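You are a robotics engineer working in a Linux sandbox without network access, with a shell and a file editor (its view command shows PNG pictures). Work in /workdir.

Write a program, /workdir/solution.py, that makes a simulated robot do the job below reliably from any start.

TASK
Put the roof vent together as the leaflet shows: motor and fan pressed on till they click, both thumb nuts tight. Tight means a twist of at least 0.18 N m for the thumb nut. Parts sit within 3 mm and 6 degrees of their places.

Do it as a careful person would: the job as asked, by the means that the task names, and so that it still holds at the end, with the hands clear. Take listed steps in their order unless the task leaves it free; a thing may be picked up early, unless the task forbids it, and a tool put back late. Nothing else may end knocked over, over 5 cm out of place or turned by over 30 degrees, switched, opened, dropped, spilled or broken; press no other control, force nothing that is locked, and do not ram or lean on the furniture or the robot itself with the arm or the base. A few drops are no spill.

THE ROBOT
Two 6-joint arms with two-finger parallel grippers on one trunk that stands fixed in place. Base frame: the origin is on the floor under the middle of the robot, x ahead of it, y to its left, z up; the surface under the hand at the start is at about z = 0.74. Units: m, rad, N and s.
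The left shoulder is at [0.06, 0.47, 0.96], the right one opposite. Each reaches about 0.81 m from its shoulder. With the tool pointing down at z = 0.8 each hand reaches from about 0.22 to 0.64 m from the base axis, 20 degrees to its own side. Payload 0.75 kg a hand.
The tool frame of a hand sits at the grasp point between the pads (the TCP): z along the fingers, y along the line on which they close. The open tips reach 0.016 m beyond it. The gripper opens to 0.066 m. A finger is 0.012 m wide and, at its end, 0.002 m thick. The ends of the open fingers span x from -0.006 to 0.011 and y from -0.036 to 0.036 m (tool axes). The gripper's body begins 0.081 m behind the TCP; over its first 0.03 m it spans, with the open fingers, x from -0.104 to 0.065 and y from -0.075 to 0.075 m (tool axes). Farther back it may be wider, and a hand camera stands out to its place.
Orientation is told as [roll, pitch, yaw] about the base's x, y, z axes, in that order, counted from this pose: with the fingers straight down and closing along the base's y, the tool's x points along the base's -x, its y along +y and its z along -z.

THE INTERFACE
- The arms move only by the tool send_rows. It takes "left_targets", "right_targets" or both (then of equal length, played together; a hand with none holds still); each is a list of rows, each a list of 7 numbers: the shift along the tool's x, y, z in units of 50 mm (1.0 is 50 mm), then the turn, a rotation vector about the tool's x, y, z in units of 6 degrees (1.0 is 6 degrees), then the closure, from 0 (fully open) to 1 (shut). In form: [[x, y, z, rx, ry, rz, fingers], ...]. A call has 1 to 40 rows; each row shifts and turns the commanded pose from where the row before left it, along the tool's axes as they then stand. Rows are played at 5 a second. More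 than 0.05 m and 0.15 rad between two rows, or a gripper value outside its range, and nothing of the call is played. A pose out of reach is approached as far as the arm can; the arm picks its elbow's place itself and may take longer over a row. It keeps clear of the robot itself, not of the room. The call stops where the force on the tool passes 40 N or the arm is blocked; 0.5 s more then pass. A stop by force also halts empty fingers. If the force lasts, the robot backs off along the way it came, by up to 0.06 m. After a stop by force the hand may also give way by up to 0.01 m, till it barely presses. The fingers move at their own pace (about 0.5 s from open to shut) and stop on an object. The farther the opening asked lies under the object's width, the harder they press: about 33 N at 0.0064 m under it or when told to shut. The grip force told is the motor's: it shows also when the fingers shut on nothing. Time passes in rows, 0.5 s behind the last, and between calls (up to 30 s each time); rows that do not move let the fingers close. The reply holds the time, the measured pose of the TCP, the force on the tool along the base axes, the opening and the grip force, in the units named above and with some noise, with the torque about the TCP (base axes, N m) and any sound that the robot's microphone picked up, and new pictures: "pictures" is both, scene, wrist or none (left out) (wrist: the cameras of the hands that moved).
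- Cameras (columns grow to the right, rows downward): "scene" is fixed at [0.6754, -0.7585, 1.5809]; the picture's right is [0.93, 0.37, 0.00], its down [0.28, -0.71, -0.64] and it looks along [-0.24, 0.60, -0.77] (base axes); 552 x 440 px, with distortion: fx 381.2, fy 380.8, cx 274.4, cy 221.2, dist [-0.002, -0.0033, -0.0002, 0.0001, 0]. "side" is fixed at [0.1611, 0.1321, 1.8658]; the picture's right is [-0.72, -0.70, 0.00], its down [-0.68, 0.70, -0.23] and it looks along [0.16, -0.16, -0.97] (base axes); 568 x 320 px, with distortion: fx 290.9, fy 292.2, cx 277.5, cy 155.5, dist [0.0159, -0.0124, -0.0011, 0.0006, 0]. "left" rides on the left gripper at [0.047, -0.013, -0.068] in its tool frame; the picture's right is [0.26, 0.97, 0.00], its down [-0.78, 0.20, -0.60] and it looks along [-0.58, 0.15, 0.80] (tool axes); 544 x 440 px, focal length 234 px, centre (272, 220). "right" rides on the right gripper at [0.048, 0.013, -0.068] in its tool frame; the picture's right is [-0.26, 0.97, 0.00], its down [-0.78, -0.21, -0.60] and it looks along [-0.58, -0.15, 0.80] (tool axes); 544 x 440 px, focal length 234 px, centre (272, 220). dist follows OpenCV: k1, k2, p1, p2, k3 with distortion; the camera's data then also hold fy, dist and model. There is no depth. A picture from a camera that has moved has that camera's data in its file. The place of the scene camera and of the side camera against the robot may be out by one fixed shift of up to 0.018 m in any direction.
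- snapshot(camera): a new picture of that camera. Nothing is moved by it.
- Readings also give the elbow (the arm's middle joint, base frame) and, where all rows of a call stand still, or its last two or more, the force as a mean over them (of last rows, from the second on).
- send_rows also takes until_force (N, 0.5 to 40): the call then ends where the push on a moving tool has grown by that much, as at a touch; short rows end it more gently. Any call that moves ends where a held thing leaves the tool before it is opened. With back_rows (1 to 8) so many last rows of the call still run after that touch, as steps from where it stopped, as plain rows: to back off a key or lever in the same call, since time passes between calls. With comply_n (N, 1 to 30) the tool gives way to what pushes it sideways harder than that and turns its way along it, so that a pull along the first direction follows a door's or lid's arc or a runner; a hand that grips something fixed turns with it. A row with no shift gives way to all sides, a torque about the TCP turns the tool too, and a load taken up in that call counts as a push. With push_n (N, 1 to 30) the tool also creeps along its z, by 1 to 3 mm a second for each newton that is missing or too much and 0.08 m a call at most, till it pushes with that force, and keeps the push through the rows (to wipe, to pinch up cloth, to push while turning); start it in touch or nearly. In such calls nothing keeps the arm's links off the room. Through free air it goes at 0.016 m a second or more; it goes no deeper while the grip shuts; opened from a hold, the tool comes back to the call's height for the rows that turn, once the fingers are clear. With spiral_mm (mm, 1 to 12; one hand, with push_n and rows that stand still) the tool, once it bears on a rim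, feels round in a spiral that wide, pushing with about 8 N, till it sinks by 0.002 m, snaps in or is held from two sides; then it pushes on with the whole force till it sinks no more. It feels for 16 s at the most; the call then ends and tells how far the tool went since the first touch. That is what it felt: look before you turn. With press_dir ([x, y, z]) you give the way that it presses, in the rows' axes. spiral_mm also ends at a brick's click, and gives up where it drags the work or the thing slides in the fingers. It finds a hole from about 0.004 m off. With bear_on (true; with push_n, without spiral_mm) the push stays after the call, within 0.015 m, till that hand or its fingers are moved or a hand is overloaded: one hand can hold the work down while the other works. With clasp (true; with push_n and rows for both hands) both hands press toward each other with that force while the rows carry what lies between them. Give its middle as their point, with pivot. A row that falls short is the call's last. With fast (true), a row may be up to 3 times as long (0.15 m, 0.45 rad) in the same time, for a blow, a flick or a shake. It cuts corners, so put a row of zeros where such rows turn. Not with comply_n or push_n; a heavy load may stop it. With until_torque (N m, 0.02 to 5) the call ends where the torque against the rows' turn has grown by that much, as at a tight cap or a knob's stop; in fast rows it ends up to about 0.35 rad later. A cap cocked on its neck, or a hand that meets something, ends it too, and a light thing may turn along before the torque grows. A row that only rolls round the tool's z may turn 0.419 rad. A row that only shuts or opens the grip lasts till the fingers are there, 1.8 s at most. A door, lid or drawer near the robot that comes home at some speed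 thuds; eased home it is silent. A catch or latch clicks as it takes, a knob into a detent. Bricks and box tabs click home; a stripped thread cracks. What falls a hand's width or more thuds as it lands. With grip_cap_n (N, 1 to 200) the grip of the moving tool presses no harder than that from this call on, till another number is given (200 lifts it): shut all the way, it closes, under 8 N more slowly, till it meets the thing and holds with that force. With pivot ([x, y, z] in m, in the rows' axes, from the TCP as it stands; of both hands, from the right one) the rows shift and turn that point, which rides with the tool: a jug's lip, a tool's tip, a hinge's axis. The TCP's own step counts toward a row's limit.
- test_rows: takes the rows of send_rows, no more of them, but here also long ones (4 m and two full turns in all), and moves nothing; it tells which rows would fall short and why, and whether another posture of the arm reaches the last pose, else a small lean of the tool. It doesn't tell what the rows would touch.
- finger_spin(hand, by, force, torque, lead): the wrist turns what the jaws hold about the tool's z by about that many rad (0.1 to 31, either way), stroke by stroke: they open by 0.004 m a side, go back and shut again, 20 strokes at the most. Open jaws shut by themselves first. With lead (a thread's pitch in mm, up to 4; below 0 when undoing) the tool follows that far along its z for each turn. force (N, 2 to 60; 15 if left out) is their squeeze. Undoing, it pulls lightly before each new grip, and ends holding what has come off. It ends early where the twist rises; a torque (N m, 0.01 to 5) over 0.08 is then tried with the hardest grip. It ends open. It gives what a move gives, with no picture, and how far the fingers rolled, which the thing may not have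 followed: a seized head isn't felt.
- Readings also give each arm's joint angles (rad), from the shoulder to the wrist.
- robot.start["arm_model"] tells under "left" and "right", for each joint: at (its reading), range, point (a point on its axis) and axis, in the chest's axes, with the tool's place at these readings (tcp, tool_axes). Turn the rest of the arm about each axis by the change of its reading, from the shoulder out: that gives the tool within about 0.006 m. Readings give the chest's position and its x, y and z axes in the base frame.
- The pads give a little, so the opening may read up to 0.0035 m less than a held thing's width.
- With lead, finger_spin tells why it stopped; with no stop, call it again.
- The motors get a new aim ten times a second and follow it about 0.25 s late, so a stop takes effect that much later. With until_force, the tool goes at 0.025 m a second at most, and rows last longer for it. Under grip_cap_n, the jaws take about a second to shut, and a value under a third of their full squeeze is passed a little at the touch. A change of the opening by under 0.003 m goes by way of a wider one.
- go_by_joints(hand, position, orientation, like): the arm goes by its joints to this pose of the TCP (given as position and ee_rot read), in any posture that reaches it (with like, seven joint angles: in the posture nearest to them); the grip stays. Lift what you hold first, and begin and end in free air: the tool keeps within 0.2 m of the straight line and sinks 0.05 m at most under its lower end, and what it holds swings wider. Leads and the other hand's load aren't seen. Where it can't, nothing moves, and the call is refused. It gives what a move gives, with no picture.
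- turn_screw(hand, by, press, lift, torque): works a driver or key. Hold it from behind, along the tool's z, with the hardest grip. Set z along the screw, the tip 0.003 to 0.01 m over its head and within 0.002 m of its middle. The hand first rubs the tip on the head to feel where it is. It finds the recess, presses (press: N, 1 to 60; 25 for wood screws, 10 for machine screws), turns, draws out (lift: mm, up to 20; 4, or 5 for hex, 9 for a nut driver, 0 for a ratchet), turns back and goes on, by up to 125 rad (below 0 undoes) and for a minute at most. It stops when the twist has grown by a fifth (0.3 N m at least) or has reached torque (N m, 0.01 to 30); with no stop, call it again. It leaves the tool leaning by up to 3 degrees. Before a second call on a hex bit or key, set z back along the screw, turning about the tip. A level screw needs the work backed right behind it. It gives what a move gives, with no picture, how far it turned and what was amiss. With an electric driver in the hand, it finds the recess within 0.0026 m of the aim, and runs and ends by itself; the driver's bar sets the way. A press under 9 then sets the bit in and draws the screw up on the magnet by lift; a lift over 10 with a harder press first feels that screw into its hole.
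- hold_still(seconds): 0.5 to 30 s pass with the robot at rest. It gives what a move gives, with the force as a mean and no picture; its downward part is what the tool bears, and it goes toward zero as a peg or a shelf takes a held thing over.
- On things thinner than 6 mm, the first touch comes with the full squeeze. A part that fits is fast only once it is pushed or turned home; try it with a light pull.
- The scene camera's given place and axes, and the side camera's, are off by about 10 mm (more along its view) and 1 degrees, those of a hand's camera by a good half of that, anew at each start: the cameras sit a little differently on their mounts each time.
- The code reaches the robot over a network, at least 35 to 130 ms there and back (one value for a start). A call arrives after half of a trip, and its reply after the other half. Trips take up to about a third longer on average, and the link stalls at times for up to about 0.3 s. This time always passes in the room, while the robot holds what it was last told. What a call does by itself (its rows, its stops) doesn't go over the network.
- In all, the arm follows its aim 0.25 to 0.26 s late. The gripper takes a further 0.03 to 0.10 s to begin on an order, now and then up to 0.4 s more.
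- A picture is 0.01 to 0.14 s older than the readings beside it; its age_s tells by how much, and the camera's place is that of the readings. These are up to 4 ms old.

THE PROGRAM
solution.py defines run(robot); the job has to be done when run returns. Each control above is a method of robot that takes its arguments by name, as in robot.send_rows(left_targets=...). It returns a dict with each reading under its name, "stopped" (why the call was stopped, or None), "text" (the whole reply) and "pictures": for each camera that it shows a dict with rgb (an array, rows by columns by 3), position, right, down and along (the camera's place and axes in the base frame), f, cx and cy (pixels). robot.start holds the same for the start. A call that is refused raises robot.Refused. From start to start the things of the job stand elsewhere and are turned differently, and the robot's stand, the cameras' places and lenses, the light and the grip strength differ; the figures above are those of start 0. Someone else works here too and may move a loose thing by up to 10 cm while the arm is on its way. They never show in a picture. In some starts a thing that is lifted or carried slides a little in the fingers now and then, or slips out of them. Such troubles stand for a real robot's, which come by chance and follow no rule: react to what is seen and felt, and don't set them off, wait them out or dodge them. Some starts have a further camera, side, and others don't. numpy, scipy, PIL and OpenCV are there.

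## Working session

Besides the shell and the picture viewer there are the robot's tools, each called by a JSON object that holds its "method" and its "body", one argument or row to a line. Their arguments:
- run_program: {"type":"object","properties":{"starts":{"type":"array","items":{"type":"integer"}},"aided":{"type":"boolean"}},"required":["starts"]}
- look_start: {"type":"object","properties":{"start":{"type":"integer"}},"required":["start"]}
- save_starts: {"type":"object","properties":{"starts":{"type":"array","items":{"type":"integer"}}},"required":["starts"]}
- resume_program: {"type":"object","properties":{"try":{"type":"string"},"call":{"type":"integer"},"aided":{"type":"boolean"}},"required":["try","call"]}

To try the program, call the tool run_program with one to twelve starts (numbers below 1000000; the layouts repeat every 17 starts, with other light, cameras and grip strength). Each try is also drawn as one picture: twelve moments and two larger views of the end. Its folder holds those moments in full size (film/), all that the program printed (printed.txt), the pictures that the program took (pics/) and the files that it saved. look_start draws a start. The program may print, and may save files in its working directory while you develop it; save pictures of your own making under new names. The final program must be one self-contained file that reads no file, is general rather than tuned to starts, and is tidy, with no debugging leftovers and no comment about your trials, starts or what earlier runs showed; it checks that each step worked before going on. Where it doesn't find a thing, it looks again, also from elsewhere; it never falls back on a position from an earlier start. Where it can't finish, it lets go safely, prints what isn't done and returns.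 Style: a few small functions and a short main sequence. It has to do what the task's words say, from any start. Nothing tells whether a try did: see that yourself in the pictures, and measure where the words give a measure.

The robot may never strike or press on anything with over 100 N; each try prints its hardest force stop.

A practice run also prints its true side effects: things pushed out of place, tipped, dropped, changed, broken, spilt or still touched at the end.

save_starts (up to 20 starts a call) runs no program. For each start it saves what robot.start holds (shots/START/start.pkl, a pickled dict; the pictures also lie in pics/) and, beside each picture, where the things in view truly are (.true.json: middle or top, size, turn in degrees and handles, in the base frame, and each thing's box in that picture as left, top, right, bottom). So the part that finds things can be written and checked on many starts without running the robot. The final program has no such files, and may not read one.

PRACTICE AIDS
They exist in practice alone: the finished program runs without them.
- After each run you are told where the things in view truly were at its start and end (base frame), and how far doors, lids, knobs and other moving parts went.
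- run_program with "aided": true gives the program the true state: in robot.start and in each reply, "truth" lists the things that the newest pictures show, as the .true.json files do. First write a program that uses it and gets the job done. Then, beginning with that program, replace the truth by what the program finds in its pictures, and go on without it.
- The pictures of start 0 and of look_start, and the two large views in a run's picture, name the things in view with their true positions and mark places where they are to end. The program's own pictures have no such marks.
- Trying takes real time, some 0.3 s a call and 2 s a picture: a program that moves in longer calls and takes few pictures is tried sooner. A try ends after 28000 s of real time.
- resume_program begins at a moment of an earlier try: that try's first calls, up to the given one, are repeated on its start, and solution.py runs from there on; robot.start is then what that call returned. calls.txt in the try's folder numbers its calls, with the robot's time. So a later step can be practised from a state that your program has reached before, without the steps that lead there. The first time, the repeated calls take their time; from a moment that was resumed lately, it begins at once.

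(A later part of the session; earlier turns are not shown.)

```bash
cd /workdir && cat src/b_view.py src/c_arm.py
```

```text
# ---------------------------------------------------------------- seeing

class View:
    """One picture of a hand camera, and the fitting of the belief to it."""

    def __init__(self, shot, camera, parts):
        self.camera, self.fingers, self.parts = camera, camera.parent.fingers, parts
        self.focus, self.centre = shot['f'], np.array([shot['cx'], shot['cy']]) - 0.5
        rgb = cv2.GaussianBlur(np.asarray(shot['rgb'], np.float32), (0, 0), 0.7) + 1
        self.size = np.array(rgb.shape[1::-1])
        greenness = rgb[..., 1] / np.sqrt(rgb[..., 0] * rgb[..., 2])
        green = (greenness > 1.18) & (rgb[..., 1] > rgb[..., 2]) & (rgb[..., 1] > 40)
        self.rgb = rgb * 90 / (np.median(rgb[green][:, 1]) if green.mean() > 0.01 else 90)
        self.table = np.median(self.rgb[green], axis=0) if green.mean() > 0.01 else np.array([66, 90, 66])
        across, down = (cv2.Sobel(self.rgb, -1, *order) / 8 for order in ((1, 0), (0, 1)))
        slopes = np.array([np.minimum(norm(across * np.cos(a) + down * np.sin(a), axis=2), 12) / 12
                           for a in np.arange(8) * np.pi / 8], np.float32)
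        self.slopes = np.array([cv2.GaussianBlur(cv2.dilate(slope, np.ones((3, 3))), (0, 0), 1.2)
                                for slope in slopes - 0.7 * np.roll(slopes, 4, axis=0)])

    def project(self, points):
        points = apply(inv(self.camera.pose()), points)
        return points[:, :2] / np.maximum(points[:, 2:], 0.005) * self.focus + self.centre

    def cover(self, frames):
        """The pixels that fingers or fan blades cover."""
        mask = np.zeros(self.size[::-1], np.uint8)
        for frame in frames:
            for plate in frame.plates():
                corners = self.project(apply(frame.pose(), plate))
                cv2.fillConvexPoly(mask, cv2.convexHull(np.int32(np.round(corners))), 1)
        return cv2.dilate(mask, np.ones((7, 7))) > 0

    def outline(self, thing, where):
        """The edge points that are in sight if the thing has that pose, their pixels and the edges' normals."""
        eye = self.camera.pose()[:3, 3]
        edges = thing.edges(apply(inv(where), eye))
        points = apply(where, edges[:, :3])
        pixels = self.project(points)
        along = self.project(points + edges[:, 3:] @ where[:3, :3].T * 1e-4) - pixels
        normals = np.c_[-along[:, 1], along[:, 0]] / (norm(along, axis=1)[:, None] + 1e-12)
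        seen = ((pixels > 4) & (pixels < self.size - 5)).all(axis=1)
        if thing in self.parts:
            others = [part for part in self.parts if part.known and part is not thing]
            seen[seen] = ~self.cover(self.fingers + others)[tuple(np.int32(pixels[seen, ::-1] + 0.5).T)]
            for part in [thing] + others:
                seen[seen] = ~part.hides(where if part is thing else part.pose(), points[seen], eye)
        return points[seen], pixels[seen], normals[seen]

    def match(self, thing, where, reach):
        """The score and pose of the thing where, up to reach pixels from that pose, it suits the picture best."""
        points, pixels, normals = self.outline(thing, where)
        if not len(points):
            return 0, where
        slopes = np.pad(self.slopes, ((0, 0), (reach, reach), (reach, reach)))
        bins = np.int32(np.round(np.arctan2(normals[:, 1], normals[:, 0]) * 8 / np.pi)) % 8
        scores = np.zeros((2 * reach + 1, 2 * reach + 1))
        for (u, v), k in zip(np.int32(pixels + 0.5), bins):
            scores += slopes[k, v:v + 2 * reach + 1, u:u + 2 * reach + 1]
        shift = np.array(np.unravel_index(scores.argmax(), scores.shape)[::-1]) - reach
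        rates = [(self.project(points + axis * MM) - pixels).mean(axis=0) for axis in where[:3, :2].T]
        slide = np.linalg.lstsq(np.transpose(rates), shift, rcond=0.01)[0] * MM
        return scores.max() / (len(points) + 8), where @ pose((*slide, 0))

    def search(self, part, where, reach, turn=np.pi):
        """Like match, but a part that is not round is also tried turned by up to that angle."""
        where = self.match(part, where, reach)[1]
        turn = min(turn, PERIOD.get(part.kind, 0) / 2)
        tries = [self.match(part, where @ pose(turn=(0, 0, angle)), 14 if turn > 20 * DEG else 4)
                 for angle in np.linspace(-turn, turn, 1 + 2 * int(turn / (3 * DEG)))]
        return self.match(part, max(tries, key=lambda found: found[0])[1], 3)

    def seek(self, pixels, normals, width):
        """How far the nearest strong edge lies from each pixel along its normal, and whether there is one."""
        steps = np.arange(-width - 1, width + 1.01, 0.5)
        grid = np.float32(pixels[:, None] + steps[:, None] * normals[:, None])
        profile = cv2.remap(self.rgb, grid, None, cv2.INTER_LINEAR, borderMode=cv2.BORDER_REPLICATE)
        slope = norm(profile[:, 2:] - profile[:, :-2], axis=2)
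        before, middle, after, steps = slope[:, :-2], slope[:, 1:-1], slope[:, 2:], steps[2:-2]
        merit = np.sqrt(middle) * (middle >= before) * (middle > after) * np.exp(-(steps / width) ** 2)
        best = np.arange(len(pixels)), merit.argmax(axis=1)
        bend = np.minimum(before[best] - 2 * middle[best] + after[best], -1e-6)
        return steps[best[1]] + 0.25 * (before[best] - after[best]) / bend, (merit[best] > 0) & (middle[best] > 5)

    def pull(self, thing, width, seen=None):
        """What the picture's edges, or else the pose it was seen in, ask of the belief about the thing."""
        points, pixels, normals = self.outline(thing, thing.pose() if seen is None else seen)
        if not len(points):
            return 0, 0
        if seen is None:
            gaps, found = self.seek(pixels, normals, width)
            weights = found / (1 + (gaps / max(width / 5, 0.35)) ** 2) / max(width / 2, 1) ** 2
        else:
            goals, points = pixels, apply(thing.pose() @ inv(seen), points)
            pixels = self.project(points)
            gaps, weights = ((goals - pixels) * normals).sum(1), np.full(len(points), 1 / width ** 2)
        camera = self.camera.pose()
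        depth = apply(inv(camera), points)[:, 2:]
        lever = np.c_[normals * self.focus, -((pixels - self.centre) * normals).sum(1)] / depth @ camera[:3, :3].T
        rows = np.c_[lever, np.cross(points, lever)] @ (thing.motion() - self.camera.motion())
        return rows.T @ (rows * weights[:, None]), rows.T @ (weights * gaps)

    def fit(self, sightings):
        """Corrects the belief until the things, from the poses they were seen in, lie on the picture's edges."""
        belief, camera = self.camera.belief, self.camera.pose()
        prior, total = inv(belief.cov), np.zeros(len(belief.cov))
        for k, width in enumerate((8, 8, 5, 4, 3, 2, 2, 1.5, 1.5)):
            moved = self.camera.pose() @ inv(camera)
            pulls = [self.pull(thing, width, moved @ seen if k < 2 else None) for thing, seen in sightings.items()]
            information = prior + sum(pull[0] for pull in pulls)
            step = np.linalg.solve(information, sum(pull[1] for pull in pulls) - prior @ total)
            belief.nudge(step)
            total += step
        cov = inv(information)
        belief.cov = (cov + cov.T) / 2

    def colours(self):
        red, green, blue = np.moveaxis(self.rgb / self.table, 2, 0)
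        bluish = blue > 1.9 * red
        grey = ~bluish & ((green < 0.87 * np.sqrt(red * blue)) | (green < 0.4))
        return {'table': ~grey & ~bluish, 'blue': bluish, 'grey': grey & (green > 0.5),
                'white': grey & (green > 1.15), 'dark': grey & (green < 1.2)}

    def spots(self, kind):
        """Places on the table whose colours would suit a part of this kind, the best first."""
        colour, z, inner, outer, beyond = LOOKS[kind]
        x, y = np.meshgrid(np.arange(0.1, 0.9, 2 * MM), np.arange(-0.8, 0.8, 2 * MM))
        pixels = self.project(np.c_[x.ravel(), y.ravel(), np.full(x.size, TABLE + z * MM)])
        pixels, free, colours = np.float32(pixels).reshape(*x.shape, 2), ~self.cover(self.fingers), self.colours()
        radii = np.hypot(*np.mgrid[-beyond - 10:beyond + 11:2, -beyond - 10:beyond + 11:2])
        shares = []
        for name, low, high in ((colour, inner, outer), ('table', beyond, beyond + 10)):
            ring = np.float32((radii >= low) & (radii <= high))
            plane = cv2.remap(np.float32(free * (colours[name] - 0.25)), pixels, None, cv2.INTER_LINEAR)
            shares.append(cv2.filter2D(plane, -1, ring / ring.sum(), borderType=cv2.BORDER_CONSTANT) / 0.75)
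        score = cv2.GaussianBlur(np.maximum(shares[0], 0) * np.maximum(shares[1], 0), (0, 0), 1.5)
        peaks = (score > 0.2) & (score == cv2.dilate(score, np.ones((21, 21))))
        return np.c_[x[peaks], y[peaks], score[peaks]][np.argsort(-score[peaks])]


# ---------------------------------------------------------------- moving

DOWN = np.diag([-1.0, 1, -1, 1])
REACH = 0.582
WRIST = np.array([0, 0, -0.2])


class Arm:
    """One arm with its hand and camera. Goals are true poses; the aim is what the robot was told."""

    def __init__(self, robot, side, belief):
        self.robot, self.side, self.sign = robot, side, 1 if side == 'left' else -1
        self.hand = Hand(belief, robot.start['arm_model'][side], np.array(robot.start['chest position']))
        self.shoulder = self.hand.mounting[:3, 3]
        self.note(robot.start)
        shot = robot.start['pictures'][side]
        camera = pose(shot['position'], turn_of(np.transpose([shot['right'], shot['down'], shot['along']])))
        self.camera = Frame(belief, self.hand, inv(self.reading) @ camera, [5 * MM] * 3 + [0.6 * DEG] * 3)
        self.aim, self.lag, self.closure, self.doubt = self.reading, np.array([0, 0, 8 * MM, 0, 0, 0]), 0.0, 1.0
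        self.rest = self.tool(np.array([0.27, 0.48 * self.sign, 1.0]))

    def note(self, reply):
        """Takes over the readings of a reply."""
        hand, side = self.hand, self.side
        turn = Rotation.from_euler('xyz', reply[side + '_ee_rot']).as_rotvec()
        self.reply, self.reading = reply, pose(reply[side + '_position'], turn) @ DOWN
        hand.joints = hand.solve(inv(hand.mounting) @ self.reading, np.delete(reply[side + '_joint angles'], 2))
        hand.opening = reply[side + '_grip_width']
        hand.nudge(np.zeros(6))

    def snapshot(self):
        self.play([self.aim], pictures='wrist')
        return self.reply['pictures'][self.side]

    def heading(self, point):
        return np.arctan2(point[1] - self.shoulder[1], point[0] - self.shoulder[0])

    def tool(self, point, twist=0.0, lean=0.0):
        """The tool at a point, leaning away from the shoulder and twisted about its own axis."""
        return pose(point, (0, 0, self.heading(point))) @ pose(turn=(0, -lean, 0)) @ pose(turn=(0, 0, twist)) @ DOWN

    def stretch(self, goal):
        """The share of the arm's reach that a pose takes."""
        return norm(apply(goal, WRIST) - self.hand.parent.pose()[:3, 3]) / REACH

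    def within_reach(self, goal):
        """The pose, drawn level toward the shoulder as far as the arm's length demands."""
        arm = apply(goal, WRIST) - self.hand.parent.pose()[:3, 3]
        excess = 1 - np.sqrt((1.025 * REACH) ** 2 - arm[2] ** 2) / norm(arm[:2])
        return pose(-max(excess, 0) * arm * [1, 1, 0]) @ goal

    def lean_for(self, *points):
        """The least lean with which the tool reaches all these points."""
        offsets = np.array(points) - self.hand.parent.pose()[:3, 3]
        for lean in np.arange(0, 50, 2) * DEG:
            away, above = norm(offsets[:, :2], axis=1) - 0.2 * np.sin(lean), offsets[:, 2] + 0.2 * np.cos(lean)
            if np.hypot(away, above).max() <= REACH:
                return lean
        return np.inf

    def joints_for(self, goal):
        """The joint readings at which the tool truly has that pose."""
        hand = self.hand
        start = hand.joints.copy()
        start[5] += turn_of(inv(hand.pose()) @ goal)[2] * np.sign(hand.axes[5] @ hand.tool[:3, 2])
        joints = hand.solve(inv(hand.parent.pose()) @ goal, start) - hand.offsets
        return (joints + np.pi) % (2 * np.pi) - np.pi

    def play(self, aims, **options):
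        """Sends the rows that lead through these aims."""
        rows = []
        for aim in aims:
            step, self.aim = inv(self.aim) @ aim, aim
            rows.append([*map(float, step[:3, 3] / 0.05), *map(float, turn_of(step) / (6 * DEG)), self.closure])
        for first in range(0, len(rows), 40):
            self.note(self.robot.send_rows(**{self.side + '_targets': rows[first:first + 40]}, **options))
            if self.reply['stopped'] or 'out of reach' in self.reply['text']:
                self.aim = self.reading
                return False
        return True

    def path(self, goal, speed):
        """Aims along a straight line to the goal, with the tool turning as the joints would turn it."""
        hand = self.hand
        goal = self.within_reach(placed(pose(turn=self.lag[3:]) @ goal, goal[:3, 3] + self.lag[:3]))
        first, last = hand.solve(inv(hand.mounting) @ self.aim, hand.joints), self.joints_for(goal)
        begin, end = self.aim, hand.mounting @ hand.chain(last)[0]
        turn = max(norm(turn_of(inv(begin) @ end)), np.abs(last - first)[[3, 5]].sum() / 1.5)
        count = int(max(norm(end[:3, 3] - begin[:3, 3]) * 5 / speed, turn / 0.09)) + 1
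        return [placed(hand.chain(first + share * (last - first))[0], begin[:3, 3] + share * (end - begin)[:3, 3])
                for share in np.arange(1, count + 1) / count]

    def move(self, goal, speed=0.2, **options):
        return self.play(self.path(goal, speed), **options)

    def settle(self, goal, within=1 * MM, tries=8, point=np.zeros(3)):
        """Moves to the goal and corrects the aim until the soft joints have got that point of the tool there."""
        for _ in range(tries):
            self.move(goal, 0.1)
            here = self.hand.pose()
            miss, turn = apply(goal, point) - apply(here, point), turn_of(goal @ inv(here))
            note('  settle', (miss / MM).round(1), (turn / DEG).round(1), (self.lag * 1e3).round())  # DEV
            if norm(miss * [1, 1, 0.6]) < within and norm(turn) < 1.2 * DEG:
                return
            self.lag += np.clip(np.r_[0.9 * miss, 0.4 * turn], -0.01, 0.01)

    def jump(self, goal):
        """Goes by the joints, which also makes the aim known exactly."""
        self.aim = goal
        turn = Rotation.from_matrix((goal @ DOWN)[:3, :3]).as_euler('xyz')
        self.note(self.robot.go_by_joints(hand=self.side, position=goal[:3, 3].tolist(), orientation=turn.tolist()))

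    def grip(self, opening):
        self.closure = float(np.clip(1 - opening / 0.066, 0, 1))
        self.play([self.aim] * 2)
```

```bash
cd /workdir && cat src/d_job.py src/z_dev.py dev/x3.py
```

```text
# ---------------------------------------------------------------- the job

SITE = np.array([0.35, 0.0])
# Where a part is gripped: height of the tool point above its underside, and its width there.
GRIPS = {'base': (0.054, 0.019), 'dome': (0.050, 0.0273), 'screen': (0.0235, 0.0334), 'motor': (0.028, 0.0354),
         'fan': (0.031, 0.0204), 'spacer': (0.037, 0.0185), 'nut': (0.0215, 0.0266)}
# The hand as boxes in the tool frame: x from and to, half width, z from and to (mm). The first two open with it.
BOXES = np.array([[-8, 13, 10, -5, 17], [-25, 28, 30, -81, -5], [25, 72, 40, -111, -52], [-104, 65, 75, -200, -81]])


def up(height):
    return pose((0, 0, height))


def gap_to_line(xy, start, end):
    way = end - start
    return norm(xy - start - way * np.clip((xy - start) @ way / (way @ way + 1e-12), 0, 1))


def wrapped(angle, period=2 * np.pi):
    return (angle + period / 2) % period - period / 2


class Job:
    def __init__(self, robot):
        self.robot, self.belief = robot, Belief(6 + len(KINDS))
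        self.arms = [Arm(robot, side, self.belief) for side in ('left', 'right')]
        self.parts = [Part(self.belief, kind) for kind in KINDS]
        self.base = self.parts[0]

    # ---- looking

    def view(self, arm):
        arm.hand.loosen([0.02 * DEG + arm.doubt * 0.5 * DEG] * 6)
        arm.camera.loosen(arm.doubt * np.array([MM] * 3 + [0.2 * DEG] * 3))
        return View(arm.snapshot(), arm.camera, self.parts)

    def travel(self, arm, goal):
        """Goes to the goal high enough for the hand and its load to pass over all parts on the way."""
        here = arm.hand.pose()
        other = self.arms[arm is self.arms[0]]
        if goal is not arm.rest and norm(other.hand.pose()[:3, 3] - other.rest[:3, 3]) > 0.05:
            self.travel(other, other.rest)
        load = [part for part in self.parts if part.parent is arm.hand]
        width = max([0.1] + [part.radius + 0.02 for part in load])
        below = max([0.02] + [here[2, 3] - part.pose()[2, 3] for part in load])
        tops = [part.pose()[2, 3] + part.height for part in self.parts if part.known and part not in load
                and gap_to_line(part.xy, here[:2, 3], goal[:2, 3]) < part.radius + width]
        floor = max(tops + [TABLE]) + below + 0.025
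        if norm(goal[:2, 3] - here[:2, 3]) > 0.012 or norm(turn_of(inv(here) @ goal)) > 10 * DEG:
            for end in (here, goal):
                if end[2, 3] < floor - 5 * MM:
                    arm.move(up(floor - end[2, 3]) @ end)
        arm.move(goal)

    def look(self, arm, xy, distance, twist=0.0, lean=0.0):
        """A view with that place on the table in the middle of the picture's free half."""
        spot = np.array([*xy, TABLE])
        sight = apply(arm.camera.local, distance * np.array([0, -0.39, 0.92]))
        for lean in lean + np.arange(0, 60, 5) * DEG:
            goal = arm.tool(spot, twist, lean) @ pose(-sight)
            if arm.stretch(goal) < 0.98:
                break
        self.travel(arm, goal)
        return self.view(arm)

    def sight(self, view, part, reach, turn=9 * DEG):
        """The pose in which the view shows the part near its believed pose, or None."""
        score, seen = view.search(part, part.pose(), reach, turn)
        note('  sight', part.kind, round(score, 2), ((inv(part.pose()) @ seen)[:2, 3] / MM).round(1))  # DEV
        return seen if score > 0.45 else None

    def candidates(self, view, part):
        """Where the view may show this part standing on the table: (merit, pose)."""
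        spots = [spot for spot in view.spots(part.kind)[:5] if spot[2] > 0.35]
        found = [(view.search(part, on_table(spot[:2]), 10), spot[2]) for spot in spots]
        return [(score + 0.2 * colour, seen) for (score, seen), colour in found if score > 0.62]

    def calibrate(self, arm):
        """Learns where the arm and its camera truly are from the fingers and from views of the base."""
        base = self.base
        for xy in [base.xy] * base.known + [(0.5, 0.05), (0.45, 0.2), (0.45, -0.1), (0.35, 0.05), (0.6, 0.05)]:
            view = self.look(arm, xy, 0.38, lean=15 * DEG)
            view.fit({finger: view.match(finger, finger.pose(), 45)[1] for finger in arm.hand.fingers})
            found = self.candidates(view, base)
            if found:
                break
        else:
            raise Trouble('the base is not to be seen')
        seen = max(found, key=lambda candidate: candidate[0])[1]
        if not base.known:
            base.stand(seen[:2, 3], turn_of(seen)[2])
        for distance, twist, lean in ((0.33, 0, 10), (0.27, 45, 10), (0.27, -40, 20), (0.24, 10, 0), (0.3, 80, 30)):
            view = self.look(arm, seen[:2, 3], distance, twist * DEG * arm.sign, lean * DEG)
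            score, seen = view.search(base, placed(base.pose(), seen[:3, 3]), 40, 15 * DEG)
            note('  calibrate', round(score, 2), ((inv(base.pose()) @ seen)[:2, 3] / MM).round(1))  # DEV
            if score > 0.6:
                view.fit({base: seen, **{f: view.match(f, f.pose(), 3)[1] for f in arm.hand.fingers}})
                arm.doubt *= 0.3
            seen = base.pose()

    def survey(self):
        """Looks the table over for the parts whose place is not known."""
        missing, found = [part for part in self.parts if not part.known], []
        for arm in self.arms[::-1]:
            for x, y, lean in ((0.33, 0.13, 0), (0.5, 0.16, 10), (0.65, 0.15, 25), (0.62, 0.45, 20), (0.36, 0.43, -10)):
                view = self.look(arm, (x, y * arm.sign), 0.36, lean=lean * DEG)
                for kind in {part.kind for part in missing}:
                    part = next(part for part in missing if part.kind == kind)
                    found += [(*candidate, kind) for candidate in self.candidates(view, part)]
        for merit, seen, kind in sorted(found, key=lambda candidate: -candidate[0]):
            part = next((part for part in missing if part.kind == kind and not part.known), None)
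            if part and self.room(seen[:2, 3], part) > -12 * MM:
                part.stand(seen[:2, 3], turn_of(seen)[2])
                note('  found', kind, round(merit, 2), part.xy.round(3))  # DEV

    def room(self, xy, part):
        """The gap that the part would have to its neighbours at that place."""
        return min(norm(other.xy - xy) - other.radius - part.radius
                   for other in self.parts if other.known and other is not part)

    # ---- handling

    def clearance(self, goal, opening, but):
        """The gap between the hand at that pose and the other parts."""
        rims = [apply(part.pose(), circle(radius, 24) + [x, 0, top]) for part in self.parts
                if part.known and part is not but for x, _, radius, _, top, _ in part.tubes]
        x, y, z = apply(inv(goal), np.vstack(rims)).T
        boxes = BOXES * MM + np.outer([1, 1, 0, 0], [0, 0, opening / 2, 0, 0])
        return min(norm(np.maximum([np.maximum(x0 - x, x - x1), abs(y) - half, np.maximum(z0 - z, z - z1)], 0),
                        axis=0).min() for x0, x1, half, z0, z1 in boxes)

    def grip_point(self, arm, part):
        points = apply(part.pose(), np.array([[side * STUD * (part is self.base), 0, GRIPS[part.kind][0]]
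                                              for side in (-1, 1)]))
        return min(points, key=lambda point: norm(point - arm.shoulder))

    def pick(self, arm, part, lean=0.0):
        opening = GRIPS[part.kind][1] + 0.022
        point = self.grip_point(arm, part)
        twists = np.array([0] if lean else range(-90, 91, 15)) * DEG
        twist = max(twists, key=lambda t: min(self.clearance(arm.tool(point, t, lean), opening, part), 0.015) - abs(t) * MM)
        arm.closure = 1 - opening / 0.066
        for height in (0.08, 0.025, 0):
            goal = arm.tool(self.grip_point(arm, part), twist, lean) @ pose((-2 * MM * (part.kind != 'nut'), 0, -height))
            if height > 0.05:
                self.travel(arm, goal)
                part.stand(part.xy)
            arm.settle(goal, 1 * MM + height / 10)
            view = self.view(arm)
            seen = self.sight(view, part, 25 if height > 0.05 else 8)
            if seen is None:
                raise Trouble('not seen')
            view.fit({part: seen})
            shot(view, [part], 'pick')  # DEV
        arm.grip(0)
        note('  width', arm.hand.opening)  # DEV
        part.attach(arm.hand, [1 * MM] * 3 + [2 * DEG] * 3)
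        self.check(arm, part)

    def check(self, arm, part, *others):
        """Looks how the part lies in the hand, and where the others stand."""
        view = self.view(arm)
        part.loosen([0.5 * MM] * 3 + [1 * DEG] * 2 + [3 * DEG])
        for other in others:
            other.loosen([0.5 * MM, 0.5 * MM, 0, 0, 0, 0.3 * DEG])
        sightings = {thing: self.sight(view, thing, 10, (30 if part is self.base else 9) * DEG) for thing in (part, *others)}
        sightings = {thing: seen for thing, seen in sightings.items() if seen is not None}
        if sightings:
            view.fit(sightings)
        shot(view, [part, *others], 'held')  # DEV
        note('  held', (part.local[:3, 3] / MM).round(1), (part.local[:2, 2] / DEG).round(1), 'z', round((part.pose()[2, 3] - TABLE) / MM, 1))  # DEV

    def release(self, arm, part):
        arm.grip(GRIPS[part.kind][1] + 0.022)
        part.stand(part.xy)
        arm.move(arm.hand.pose() @ up(-0.06))

    def in_the_way(self, part, xy):
        return gap_to_line(xy, self.base.xy, SITE) < part.radius + self.base.radius + 0.025

    def relay(self, part, taker):
        """Moves the part to a free place, out of the base's way, where the taker can grip it from straight above."""
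        height, plans = GRIPS[part.kind][0], []
        for x in np.arange(0.29, 0.56, 0.02):
            for y in np.arange(0, 0.45, 0.02) * taker.sign:
                xy, point = np.array([x, y]), np.array([x, y, TABLE + height + 0.03])
                if taker.lean_for(point) or self.in_the_way(part, xy) or x - part.radius < 0.24:
                    continue
                for arm in self.arms:
                    lean = arm.lean_for(point, self.grip_point(arm, part) + [0, 0, 0.03])
                    cost = lean + 0.5 * norm(xy - part.xy) - 20 * min(self.room(xy, part), 0.045)
                    plans.append((cost + 0.5 * norm(point - taker.shoulder), xy, arm, lean))
        _, xy, arm, lean = min(plans, key=lambda plan: plan[0])
        note('relay', part.kind, part.xy.round(3), xy, arm.side, round(lean / DEG))  # DEV
        self.pick(arm, part, lean)
        goal = on_table(xy, part.yaw + arm.heading(xy) - arm.heading(part.xy))
        self.travel(arm, up(0.03) @ goal @ inv(part.local))
        self.check(arm, part)
        arm.settle(up(0.008) @ goal @ inv(part.local), 4 * MM)
        arm.move(up(-0.006) @ goal @ inv(part.local), 0.03)
        self.release(arm, part)

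    def taker(self, part):
        """The arm that is to fit the part: spacers and nuts go one to each side."""
        twins = [other for other in self.parts if other.kind == part.kind and other is not part]
        return self.arms[int(part.xy[1] < (twins[0].xy[1] if twins else 0))]

    def stud(self, arm):
        """The foot of the stud on this arm's side."""
        return min((self.base.pose() @ pose((side * STUD, 0, 0)) for side in (-1, 1)),
                   key=lambda foot: -foot[1, 3] * arm.sign)

    def base_is_handy(self):
        return norm(self.base.xy - SITE) < 0.012 and abs(wrapped(self.base.yaw - np.pi / 2, np.pi)) < 35 * DEG

    def drag_base(self):
        """Slides the base by a pillar to where both arms reach it from straight above."""
        base = self.base
        for _ in range(4):
            for part in self.parts[1:]:
                if self.in_the_way(part, part.xy):
                    self.relay(part, self.taker(part))
            if self.base_is_handy():
                return
            arms = [arm for arm in self.arms if arm.lean_for(self.grip_point(arm, base)) < 15 * DEG] or self.arms
            arm = max(arms, key=lambda arm: self.grip_point(arm, base)[0])
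            point = self.grip_point(arm, base)
            self.pick(arm, base, arm.lean_for(point + [0, 0, 0.03]))
            side = np.sign(inv(base.local)[0, 3])
            for _ in range(8):
                way = SITE - base.xy
                turn = np.clip(wrapped(arm.sign * side * np.pi / 2 - base.yaw), -25 * DEG, 25 * DEG)
                arm.move(on_table(base.xy + way * min(1, 0.045 / norm(way)), base.yaw + turn) @ inv(base.local), 0.06)
                base.stand(base.xy)
                self.check(arm, base)
                base.attach(arm.hand, np.zeros(6))
                note('  drag', base.xy.round(3), round(base.yaw / DEG), arm.reply[arm.side + '_force'])  # DEV
                if self.base_is_handy():
                    break
            self.release(arm, base)
        raise Trouble('the base would not come within reach')

    def fetch(self, arm, part):
        """Takes the part up with the tool straight down, after bringing it nearer if need be."""
        if arm.lean_for(self.grip_point(arm, part) + [0, 0, 0.02]):
            self.relay(part, arm)
        self.pick(arm, part)


# ---- development harness (not part of the final program)
import pickle, time, re
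np.set_printoptions(suppress=True, linewidth=170)
LOG = []
NOTES = open('notes.txt', 'w')
def note(*a): print('#%d' % (len(LOG) - 1), *a, file=NOTES, flush=True)
class Logged:
    def __init__(s, robot): s._r = robot; s.start = robot.start; s.Refused = robot.Refused; s.keep('start', {}, robot.start); s.truth = robot.start.get('truth')
    def keep(s, name, kw, r):
        r = dict(r); r['pictures'] = {k: dict(p, rgb=cv2.imencode('.png', np.asarray(p['rgb']))[1]) for k, p in r.get('pictures', {}).items()}
        LOG.append((name, kw, r))
    def __getattr__(s, name):
        def call(**kw):
            r = getattr(s._r, name)(**kw); s.keep(name, kw, r)
            if r.get('truth'): s.truth = r['truth']
            ex = [l for l in r['text'].split('\n') if l and not re.match(r'(left|right)[_ ](pos|ee|force|mean|ft|grip|finger|elbow|joint)|chest|time|pic|truth|taken', l)]
            if ex: note(name, ' | '.join(ex)[:600])
            return r
        return call
def shot(view, things, tag):
    k = len(LOG) - 1; p = list(LOG[k][2]['pictures'].values())[0]; im = cv2.imdecode(p['rgb'], 1)[..., ::-1] if p['rgb'].ndim < 3 else p['rgb'][..., ::-1]
    im = cv2.resize(np.uint8(255 * (im / 255.) ** .7), None, fx=2, fy=2, interpolation=cv2.INTER_CUBIC)
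    for t in things:
        for u, v in (view.outline(t, t.pose())[1] + .5) * 2 - .5: cv2.circle(im, (int(u * 16), int(v * 16)), 14, (0, 0, 255), -1, cv2.LINE_AA, 4)
    cv2.imwrite('o%03d_%s_%s.jpg' % (k, tag, things[0].kind), im)
def true_of(robot, name): return [(t['centre'], t['yaw'], t['tilt'], t['foot_top_z']) for t in robot.truth or [] if t['name'].endswith(name)]
def run(robot):
    import traceback
    try: main(Logged(robot))
    except Exception: note(traceback.format_exc()); print(traceback.format_exc()[-300:])
    finally: pickle.dump(LOG, open('log.pkl', 'wb'))

def save(job, name):
    fr = job.belief.frames; idx = lambda f: None if f is None else fr.index(f)
    st = dict(call=len(LOG) - 1, cov=job.belief.cov.copy(), frames=[dict({k: v for k, v in vars(f).items() if k not in ('belief', 'fingers', 'parent')}, parent=idx(f.parent)) for f in fr],
              arms=[{k: v for k, v in vars(a).items() if k in ('aim', 'lag', 'closure', 'doubt')} for a in job.arms], start=job.start0)
    pickle.dump(st, open('state_%s.pkl' % name, 'wb')); note('SAVED', name); print('saved', name, 'at call', st['call'])
def load(robot, path):
    st = pickle.load(open(path, 'rb')); now = robot.start; robot.start = st['start']; job = new_job(robot); fr = job.belief.frames
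    job.belief.cov = st['cov']
    for f, d in zip(fr, st['frames']):
        for k, v in d.items():
            if k not in ('tubes', 'radius', 'height'): setattr(f, k, v)
        f.parent = None if d['parent'] is None else fr[d['parent']]
    for a, d in zip(job.arms, st['arms']): vars(a).update(d); a.note(now)
    return job
def new_job(robot):
    job = Job(robot); job.start0 = robot.start; return job
def prepare(robot):
    job = new_job(robot)
    for arm in job.arms: arm.jump(arm.rest)
    for arm in job.arms: job.calibrate(arm)
    job.survey(); save(job, 'survey')
    job.drag_base(); save(job, 'base')
    return job

def hover(job, arm, part, target, z):
    """target(): pose of the seat's foot"""
    def goal(h):
        t = target(); G = up(z + h) @ on_table(t[:2, 3], yaw) @ inv(part.local); return G
    t = target(); yaw = part.yaw + arm.heading(t[:2, 3]) - arm.heading(part.xy)
    job.travel(arm, goal(.035)); job.check(arm, part, job.base)
    arm.settle(goal(.012), 2 * MM, point=part.local[:3, 3]); job.check(arm, part, job.base)
    arm.settle(goal(.006), 1 * MM, point=part.local[:3, 3]); job.check(arm, part, job.base)
    return goal
def where(job, arm, part, target):
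    return ((part.pose()[:3, 3] - target()[:3, 3]) / MM).round(1), arm.reply[arm.side + '_force'], arm.hand.opening
def main(robot):
    job = prepare(robot); base = job.base
    for part, z, depth in ((job.parts[2], .035, .04), (job.parts[3], .035, .04)):
        arm = job.taker(part); job.fetch(arm, part); goal = hover(job, arm, part, base.pose, z); save(job, part.kind)
        for h in np.arange(.003, -depth, -.003):
            arm.move(goal(h), .03); note('down', round(h * 1e3), *where(job, arm, part, base.pose))
        job.check(arm, part, base); note(true_of(robot, part.kind))
        arm.grip(GRIPS[part.kind][1] + .016); part.attach(base, np.zeros(6)); arm.move(arm.hand.pose() @ up(-.08)); job.check(arm, part, base); note(true_of(robot, part.kind))
        save(job, part.kind + '_done')
```

```bash
cd /workdir; ls runs; ls runs/013_start2 | head -100; grep -v "stops so far" runs/013_start2/notes.txt | awk -F'[# ]' '$2>=140' | cut -c1-220 | head -130
```

```text
002_start10
003_start12
004_start12
005_start12
006_start12
007_start2
007_start7
007_start9
008_start0
008_start11
008_start14
008_start2
008_start3
008_start5
008_start6
008_start8
009_start5
010_start5
011_start5
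011_start9
012_start5
013_start2
calls.txt
film
film.png
log.pkl
notes.txt
o052_pick_motor.jpg
o054_pick_motor.jpg
o063_pick_motor.jpg
o065_held_motor.jpg
o069_held_motor.jpg
o080_pick_nut.jpg
o083_pick_nut.jpg
o092_pick_nut.jpg
o094_held_nut.jpg
o097_held_nut.jpg
o108_pick_base.jpg
o113_pick_base.jpg
o122_pick_base.jpg
o124_held_base.jpg
o126_held_base.jpg
o128_held_base.jpg
o130_held_base.jpg
o132_held_base.jpg
o134_held_base.jpg
o136_held_base.jpg
o138_held_base.jpg
o145_pick_screen.jpg
o148_pick_screen.jpg
o157_pick_screen.jpg
o159_held_screen.jpg
o163_held_screen.jpg
o165_held_screen.jpg
o174_held_screen.jpg
o190_held_screen.jpg
o193_held_screen.jpg
o201_pick_motor.jpg
o203_pick_motor.jpg
o212_pick_motor.jpg
o214_held_motor.jpg
o218_held_motor.jpg
o227_held_motor.jpg
o236_held_motor.jpg
o252_held_motor.jpg
o255_held_motor.jpg
pics
printed.txt
solution.py
state_base.pkl
state_motor.pkl
state_motor_done.pkl
state_screen.pkl
state_screen_done.pkl
state_survey.pkl
#140 SAVED base
#144   settle [-3.1  5.5 -4.6] [0.6 0.7 0.4] [  4.  -6.  12. -14. -22.  -9.]
#145   sight screen 0.79 [-0.6  0.7]
#146   settle [-2.   4.5 -5.9] [0.8 0.8 0.6] [  4.  -6.  12. -14. -22.  -9.]
#147   settle [ 0.1  3.3 -1.2] [0.4 0.4 0.8] [  2.  -2.   6.  -8. -17.  -5.]
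#148   sight screen 0.79 [-0.5  0. ]
#149   settle [ 0.3  2.7 -0.4] [ 0.3 -0.   0.5] [  2.  -2.   6.  -8. -17.  -5.]
#150   settle [1.  2.5 0.9] [ 0.3 -0.   0.5] [  3.   1.   6.  -6. -17.  -1.]
#151   settle [ 0.8 -0.7  2.5] [0.3 0.2 0.1] [  3.   3.   7.  -4. -17.   2.]
#152   settle [ 2.2 -2.5  2.7] [-0.1 -0.2  0.2] [  4.   2.   9.  -2. -16.   3.]
#153   settle [ 3.8 -3.3  1.9] [-0.4 -0.7  0.1] [  6.   0.  11.  -3. -17.   4.]
#154   settle [-2.4 -1.7 -3. ] [-0.2 -0.2 -0.3] [ 10.  -3.  13.  -5. -22.   5.]
#155   settle [-3.7  0.5 -3. ] [-0.   0.3 -0.2] [  7.  -4.  11.  -7. -24.   2.]
#156   settle [-1.8  1.  -0.1] [ 0.1  0.4 -0.1] [  4.  -4.   8.  -7. -22.   1.]
#157   sight screen 0.75 [-0.  -0.4]
#158   width 0.0326
#159   sight screen 0.76 [-1.2 -0.7]
#159   held [ 3.6 -0.4 23.2] [ 0.1 -0. ] z -0.1
#163   sight screen 0.7 [0. 0.]
#163   sight base 0.28 [-2.6 -1.2]
#163   held [ 3.7 -0.4 23.2] [ 0.  -0.1] z 71.3
#164   settle [-1.3  0.7 -1.1] [-0.5  0.7 -0. ] [  2.  -3.   8.  -6. -20.   0.]
#165   sight screen 0.71 [0. 0.]
#165   sight base 0.38 [-2.1 -5. ]
#165   held [ 3.7 -0.4 23.1] [ 0.  -0.1] z 47.8
#166   settle [-1.5  1.1 -1.3] [-0.2  0.7  0.1] [  2.  -3.   8.  -6. -20.   0.]
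#167   settle [ 0.2 -0.3  2.2] [-0.3  0.5 -0. ] [  1.  -2.   7.  -7. -15.   1.]
#168   settle [ 0.9 -1.1  3.8] [-0.5  0.3 -0. ] [  1.  -2.   9. -10. -11.   0.]
#169   settle [ 2.6 -2.2  3.6] [-0.7 -0.2 -0.1] [  2.  -3.  12. -13.  -9.   0.]
#170   settle [ 1.5 -0.9 -1.7] [-0.7 -0.2 -0. ] [  4.  -5.  15. -18. -10.  -0.]
#171   settle [-0.6  0.9 -1.9] [-0.3 -0.1 -0. ] [  6.  -6.  14. -23. -11.  -0.]
#172   settle [-1.7  2.7  0. ] [0.3 0.2 0.2] [  5.  -5.  12. -25. -12.  -0.]
#173   settle [-0.2  0.1  4.3] [0.1 0.2 0.2] [  4.  -3.  12. -23. -10.   1.]
#174   sight screen 0.77 [ 0. -0.]
#174   sight base 0.42 [-0.8 -1.6]
#174   held [ 3.7 -0.4 23.1] [ 0.3 -0.1] z 36.8
#174 SAVED screen
#175 down 3 [-2.1  2.6 38.6] [-3.3, 4.7, 0.8] 0.0326
#176 down 0 [-1.8  2.  38.9] [-4.1, 5.4, 0.6] 0.0326
#177 down -3 [-0.8  1.1 37.3] [-4.0, 6.3, -0.1] 0.0326
#178 down -6 [-0.5  0.4 36.8] [-3.6, 4.6, 5.4] 0.0326
#179 down -9 [ 0.1 -1.3 36.6] [-1.2, 1.4, 6.2] 0.0326
#180 down -12 [ 1.3 -2.4 36.5] [-0.1, -1.0, 9.8] 0.0326
#181 down -15 [ 1.5 -2.8 36.5] [0.4, 0.0, 11.6] 0.0326
#182 down -18 [ 2.9 -4.8 36.5] [-0.4, 0.7, 11.2] 0.0326
#183 down -21 [ 3.2 -5.5 36.2] [0.1, 2.0, 15.3] 0.0326
#184 down -24 [ 3.6 -6.4 36.5] [-0.3, 1.5, 16.4] 0.0326
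#185 down -27 [ 4.6 -7.3 36.2] [-0.3, 0.8, 19.4] 0.0326
#186 down -30 [ 4.7 -7.9 36. ] [-2.3, 3.1, 18.4] 0.0326
#187 down -33 [ 5.4 -9.1 33.7] [-2.7, 2.7, 19.1] 0.033
#188 down -36 [ 5.7 -9.6 32.2] [-2.5, 2.0, 20.1] 0.0326
#189 down -39 [ 5.9 -9.8 31.6] [-3.1, 4.8, 21.3] 0.0326
#190   sight screen 0.5 [-3.6 -0.7]
#190   sight base 0.35 [2.1 5.8]
#190   held [ 4.8 -1.4 23.6] [-1.3  0.1] z 31.0
#190 [([0.357, -0.018, 0.785], -126.0, 0, [0.776, 0.794])]
#193   sight screen 0.73 [-2.7 -2. ]
#193   sight base 0.44 [10.6  2.4]
#193   held [-9.5  3.2 31.6] [ 0.8 -2.3] z 31.6
#193 [([0.357, -0.019, 0.785], -125.0, 0, [0.776, 0.794])]
#193 SAVED screen_done
#197   settle [ -2.5   6.4 -22.2] [ 2.4  0.9 -0. ] [  4.  -3.  16. -23.  -9.   2.]
#198   settle [ -0.5   1.1 -12.6] [ 1.9  0.6 -0.1] [  1.   3.   6. -13.  -3.   2.]
#199   settle [ 0.  -0.5 -2.2] [ 1.5  0.4 -0.1] [ 1.  4. -4. -3.  1.  1.]
#200   settle [ 0.1 -3.3  2.2] [0.5 0.1 0.3] [ 1.  4. -6.  7.  4.  1.]
#201   sight motor 0.78 [-1.3  3. ]
#202   settle [-2.4  1.  -1.4] [0.7 0.3 0.1] [ 1.  4. -6.  7.  4.  1.]
#203   sight motor 0.76 [-0.  0.]
#204   settle [-2.4  1.5 -1.6] [0.7 0.2 0.2] [ 1.  4. -6.  7.  4.  1.]
#205   settle [-1.7  0.3  1.1] [ 0.5  0.  -0. ] [-1.  5. -7. 12.  5.  2.]
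#206   settle [-1.1 -0.4  1.6] [ 0.5 -0.  -0.2] [-3.  5. -6. 16.  5.  2.]
#207   settle [ 0.3 -1.8  2.4] [ 0.1  0.  -0.3] [-4.  5. -5. 19.  5.  1.]
#208   settle [ 1.4 -2.7  2.7] [-0.2 -0.3 -0.3] [-3.  3. -3. 19.  6. -1.]
#209   settle [ 2.7 -3.3  1.8] [-0.7 -0.4 -0.1] [-2.  1. -0. 18.  4. -3.]
#210   settle [ 0.6 -0.6 -1. ] [-0.7 -0.4 -0.1] [ 0. -2.  1. 13.  1. -4.]
#211   settle [-1.   1.7 -1.1] [-0.2  0.1 -0. ] [ 1. -3.  0.  8. -2. -5.]
#212   sight motor 0.74 [-0.2 -0.4]
#213   width 0.035
#214   sight motor 0.75 [ 1.1 -1.1]
#214   held [ 2.5 -0.2 29.3] [-0.1  0.2] z 0.0
#218   sight motor 0.75 [0. 0.]
#218   sight base 0.5 [ 5.8 -7. ]
#218   held [ 2.6 -0.  29.4] [-0.4 -0.1] z 74.9
#219   settle [ 0.3  4.3 -7.1] [0.3 0.6 0.1] [-0. -1. -1.  7. -1. -5.]
#220   settle [-0.7  3.9 -6.1] [0.7 0.8 0.3] [ 0.  3. -7.  9.  3. -4.]
#221   settle [-0.8  3.8 -5.8] [1.2 0.5 0.1] [ -1.   6. -13.  14.   9.  -2.]
#222   settle [-2.8  1.1 -3.7] [1.3 0.8 0.2] [ -1.  10. -18.  22.  12.  -2.]
#223   settle [-4.6 -1.8 -0.9] [ 1.1  0.9 -0. ] [ -4.  11. -21.  31.  17.  -0.]
#224   settle [-3.1 -5.7  3.2] [ 0.1  0.4 -0.5] [ -8.   9. -22.  39.  24.  -1.]
#225   settle [-2.7 -6.4  3.8] [-0.8 -0.3 -0.9] [-11.   4. -19.  40.  26.  -4.]
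#226   settle [-1.5 -5.5  3.6] [-1.  -0.4 -0.9] [-13.  -2. -16.  34.  25. -10.]
#227   sight motor 0.64 [4.9 3.3]
#227   sight base 0.76 [ 6.3 -2.6]
#227   held [ 4.9  0.5 29.6] [1.6 0.4] z 43.0
#228   settle [ 8.   7.6 -2.3] [-0.  -0.7  0.6] [-15.  -7. -13.  27.  22. -16.]
#229   settle [ 7.7  7.6 -2.2] [-0.1 -0.4  0.7] [ -7.   0. -15.  27.  17. -12.]
#230   settle [ 7.6  7.6 -2.1] [ 0.4 -0.2  0.9] [ -0.   7. -17.  26.  14.  -7.]
#231   settle [ 7.7  7.7 -2.2] [1.  0.1 1.4] [  6.  14. -18.  29.  13.  -1.]
#232   settle [-9.3 -3.8 -1.9] [0.8 0.3 0.1] [ 13.  21. -20.  36.  14.   9.]
#233   settle [-9.2 -4.2 -1.9] [ 0.7  0.7 -0.4] [  5.  18. -22.  42.  16.  10.]
#234   settle [-8.7 -4.3 -1.7] [ 0.6  0.7 -0.5] [ -3.  14. -24.  47.  21.   8.]
#235   settle [-8.5 -4.7 -1.7] [ 0.6  0.8 -1. ] [-11.  10. -25.  51.  26.   4.]
#236   sight motor 0.66 [1.  4.9]
#236   sight base 0.76 [ 2.7 -1.6]
#236   held [ 6.1 -0.2 29.8] [ 4.3 -1.1] z 43.2
#236 SAVED motor
#237 down 3 [ 7.2  4.6 43.1] [1.6, 4.7, 17.5] 0.0347
#238 down 0 [ 7.2  4.7 43. ] [1.7, 5.7, 20.7] 0.0347
#239 down -3 [ 7.3  4.7 43. ] [0.4, 7.2, 24.0] 0.0347
#240 down -6 [ 7.4  4.6 42.6] [-0.1, 7.0, 25.3] 0.0347
#241 down -9 [ 7.8  4.2 41.6] [-1.3, 8.2, 25.6] 0.0347
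#242 down -12 [ 7.8  4.1 41.3] [-3.6, 12.3, 28.8] 0.0347
#243 down -15 [ 3.4  1.8 25.5] [2.7, 2.3, 21.7] 0.0323
#244 down -18 [ 3.5  1.6 25.5] [0.7, 4.3, 23.7] 0.0323
#245 down -21 [ 3.5  1.4 25.4] [-0.9, 6.2, 24.9] 0.0323
#246 down -24 [ 3.8  1.2 25.5] [0.3, 5.3, 30.3] 0.0323
#247 down -27 [ 3.9  1.  25.5] [-2.2, 8.1, 31.3] 0.0323
#248 down -30 [ 4.   0.4 25.3] [-3.1, 10.7, 33.2] 0.0323
#249 down -33 [ 4.6 -0.8 25.1] [-3.2, 10.7, 36.2] 0.0323
#250 down -36 [ 4.8 -1.3 25.1] [-4.7, 13.1, 37.2] 0.0323
#251 down -39 [ 5.  -1.7 26.1] [-1.4, 2.3, 2.1] 0.0323
#252   sight motor 0.51 [-0.8  0. ]
#252   sight base 0.77 [ 0.4 -0.1]
#252   held [ 5.9 -0.3 29.8] [ 4.1 -1.4] z 26.2
#252 [([0.369, -0.002, 0.805], -157.0, 38, [0.775, 0.836])]
#255   sight motor 0.71 [4.6 0.7]
#255   sight base 0.72 [ 0.5 -0.1]
#255   held [-0.8 -5.5 26.4] [ 0.6 -0.6] z 26.4
#255 [([0.362, 0.05, 0.776], 164.0, 142, [0.745, 0.808])]
#255 SAVED motor_done
```

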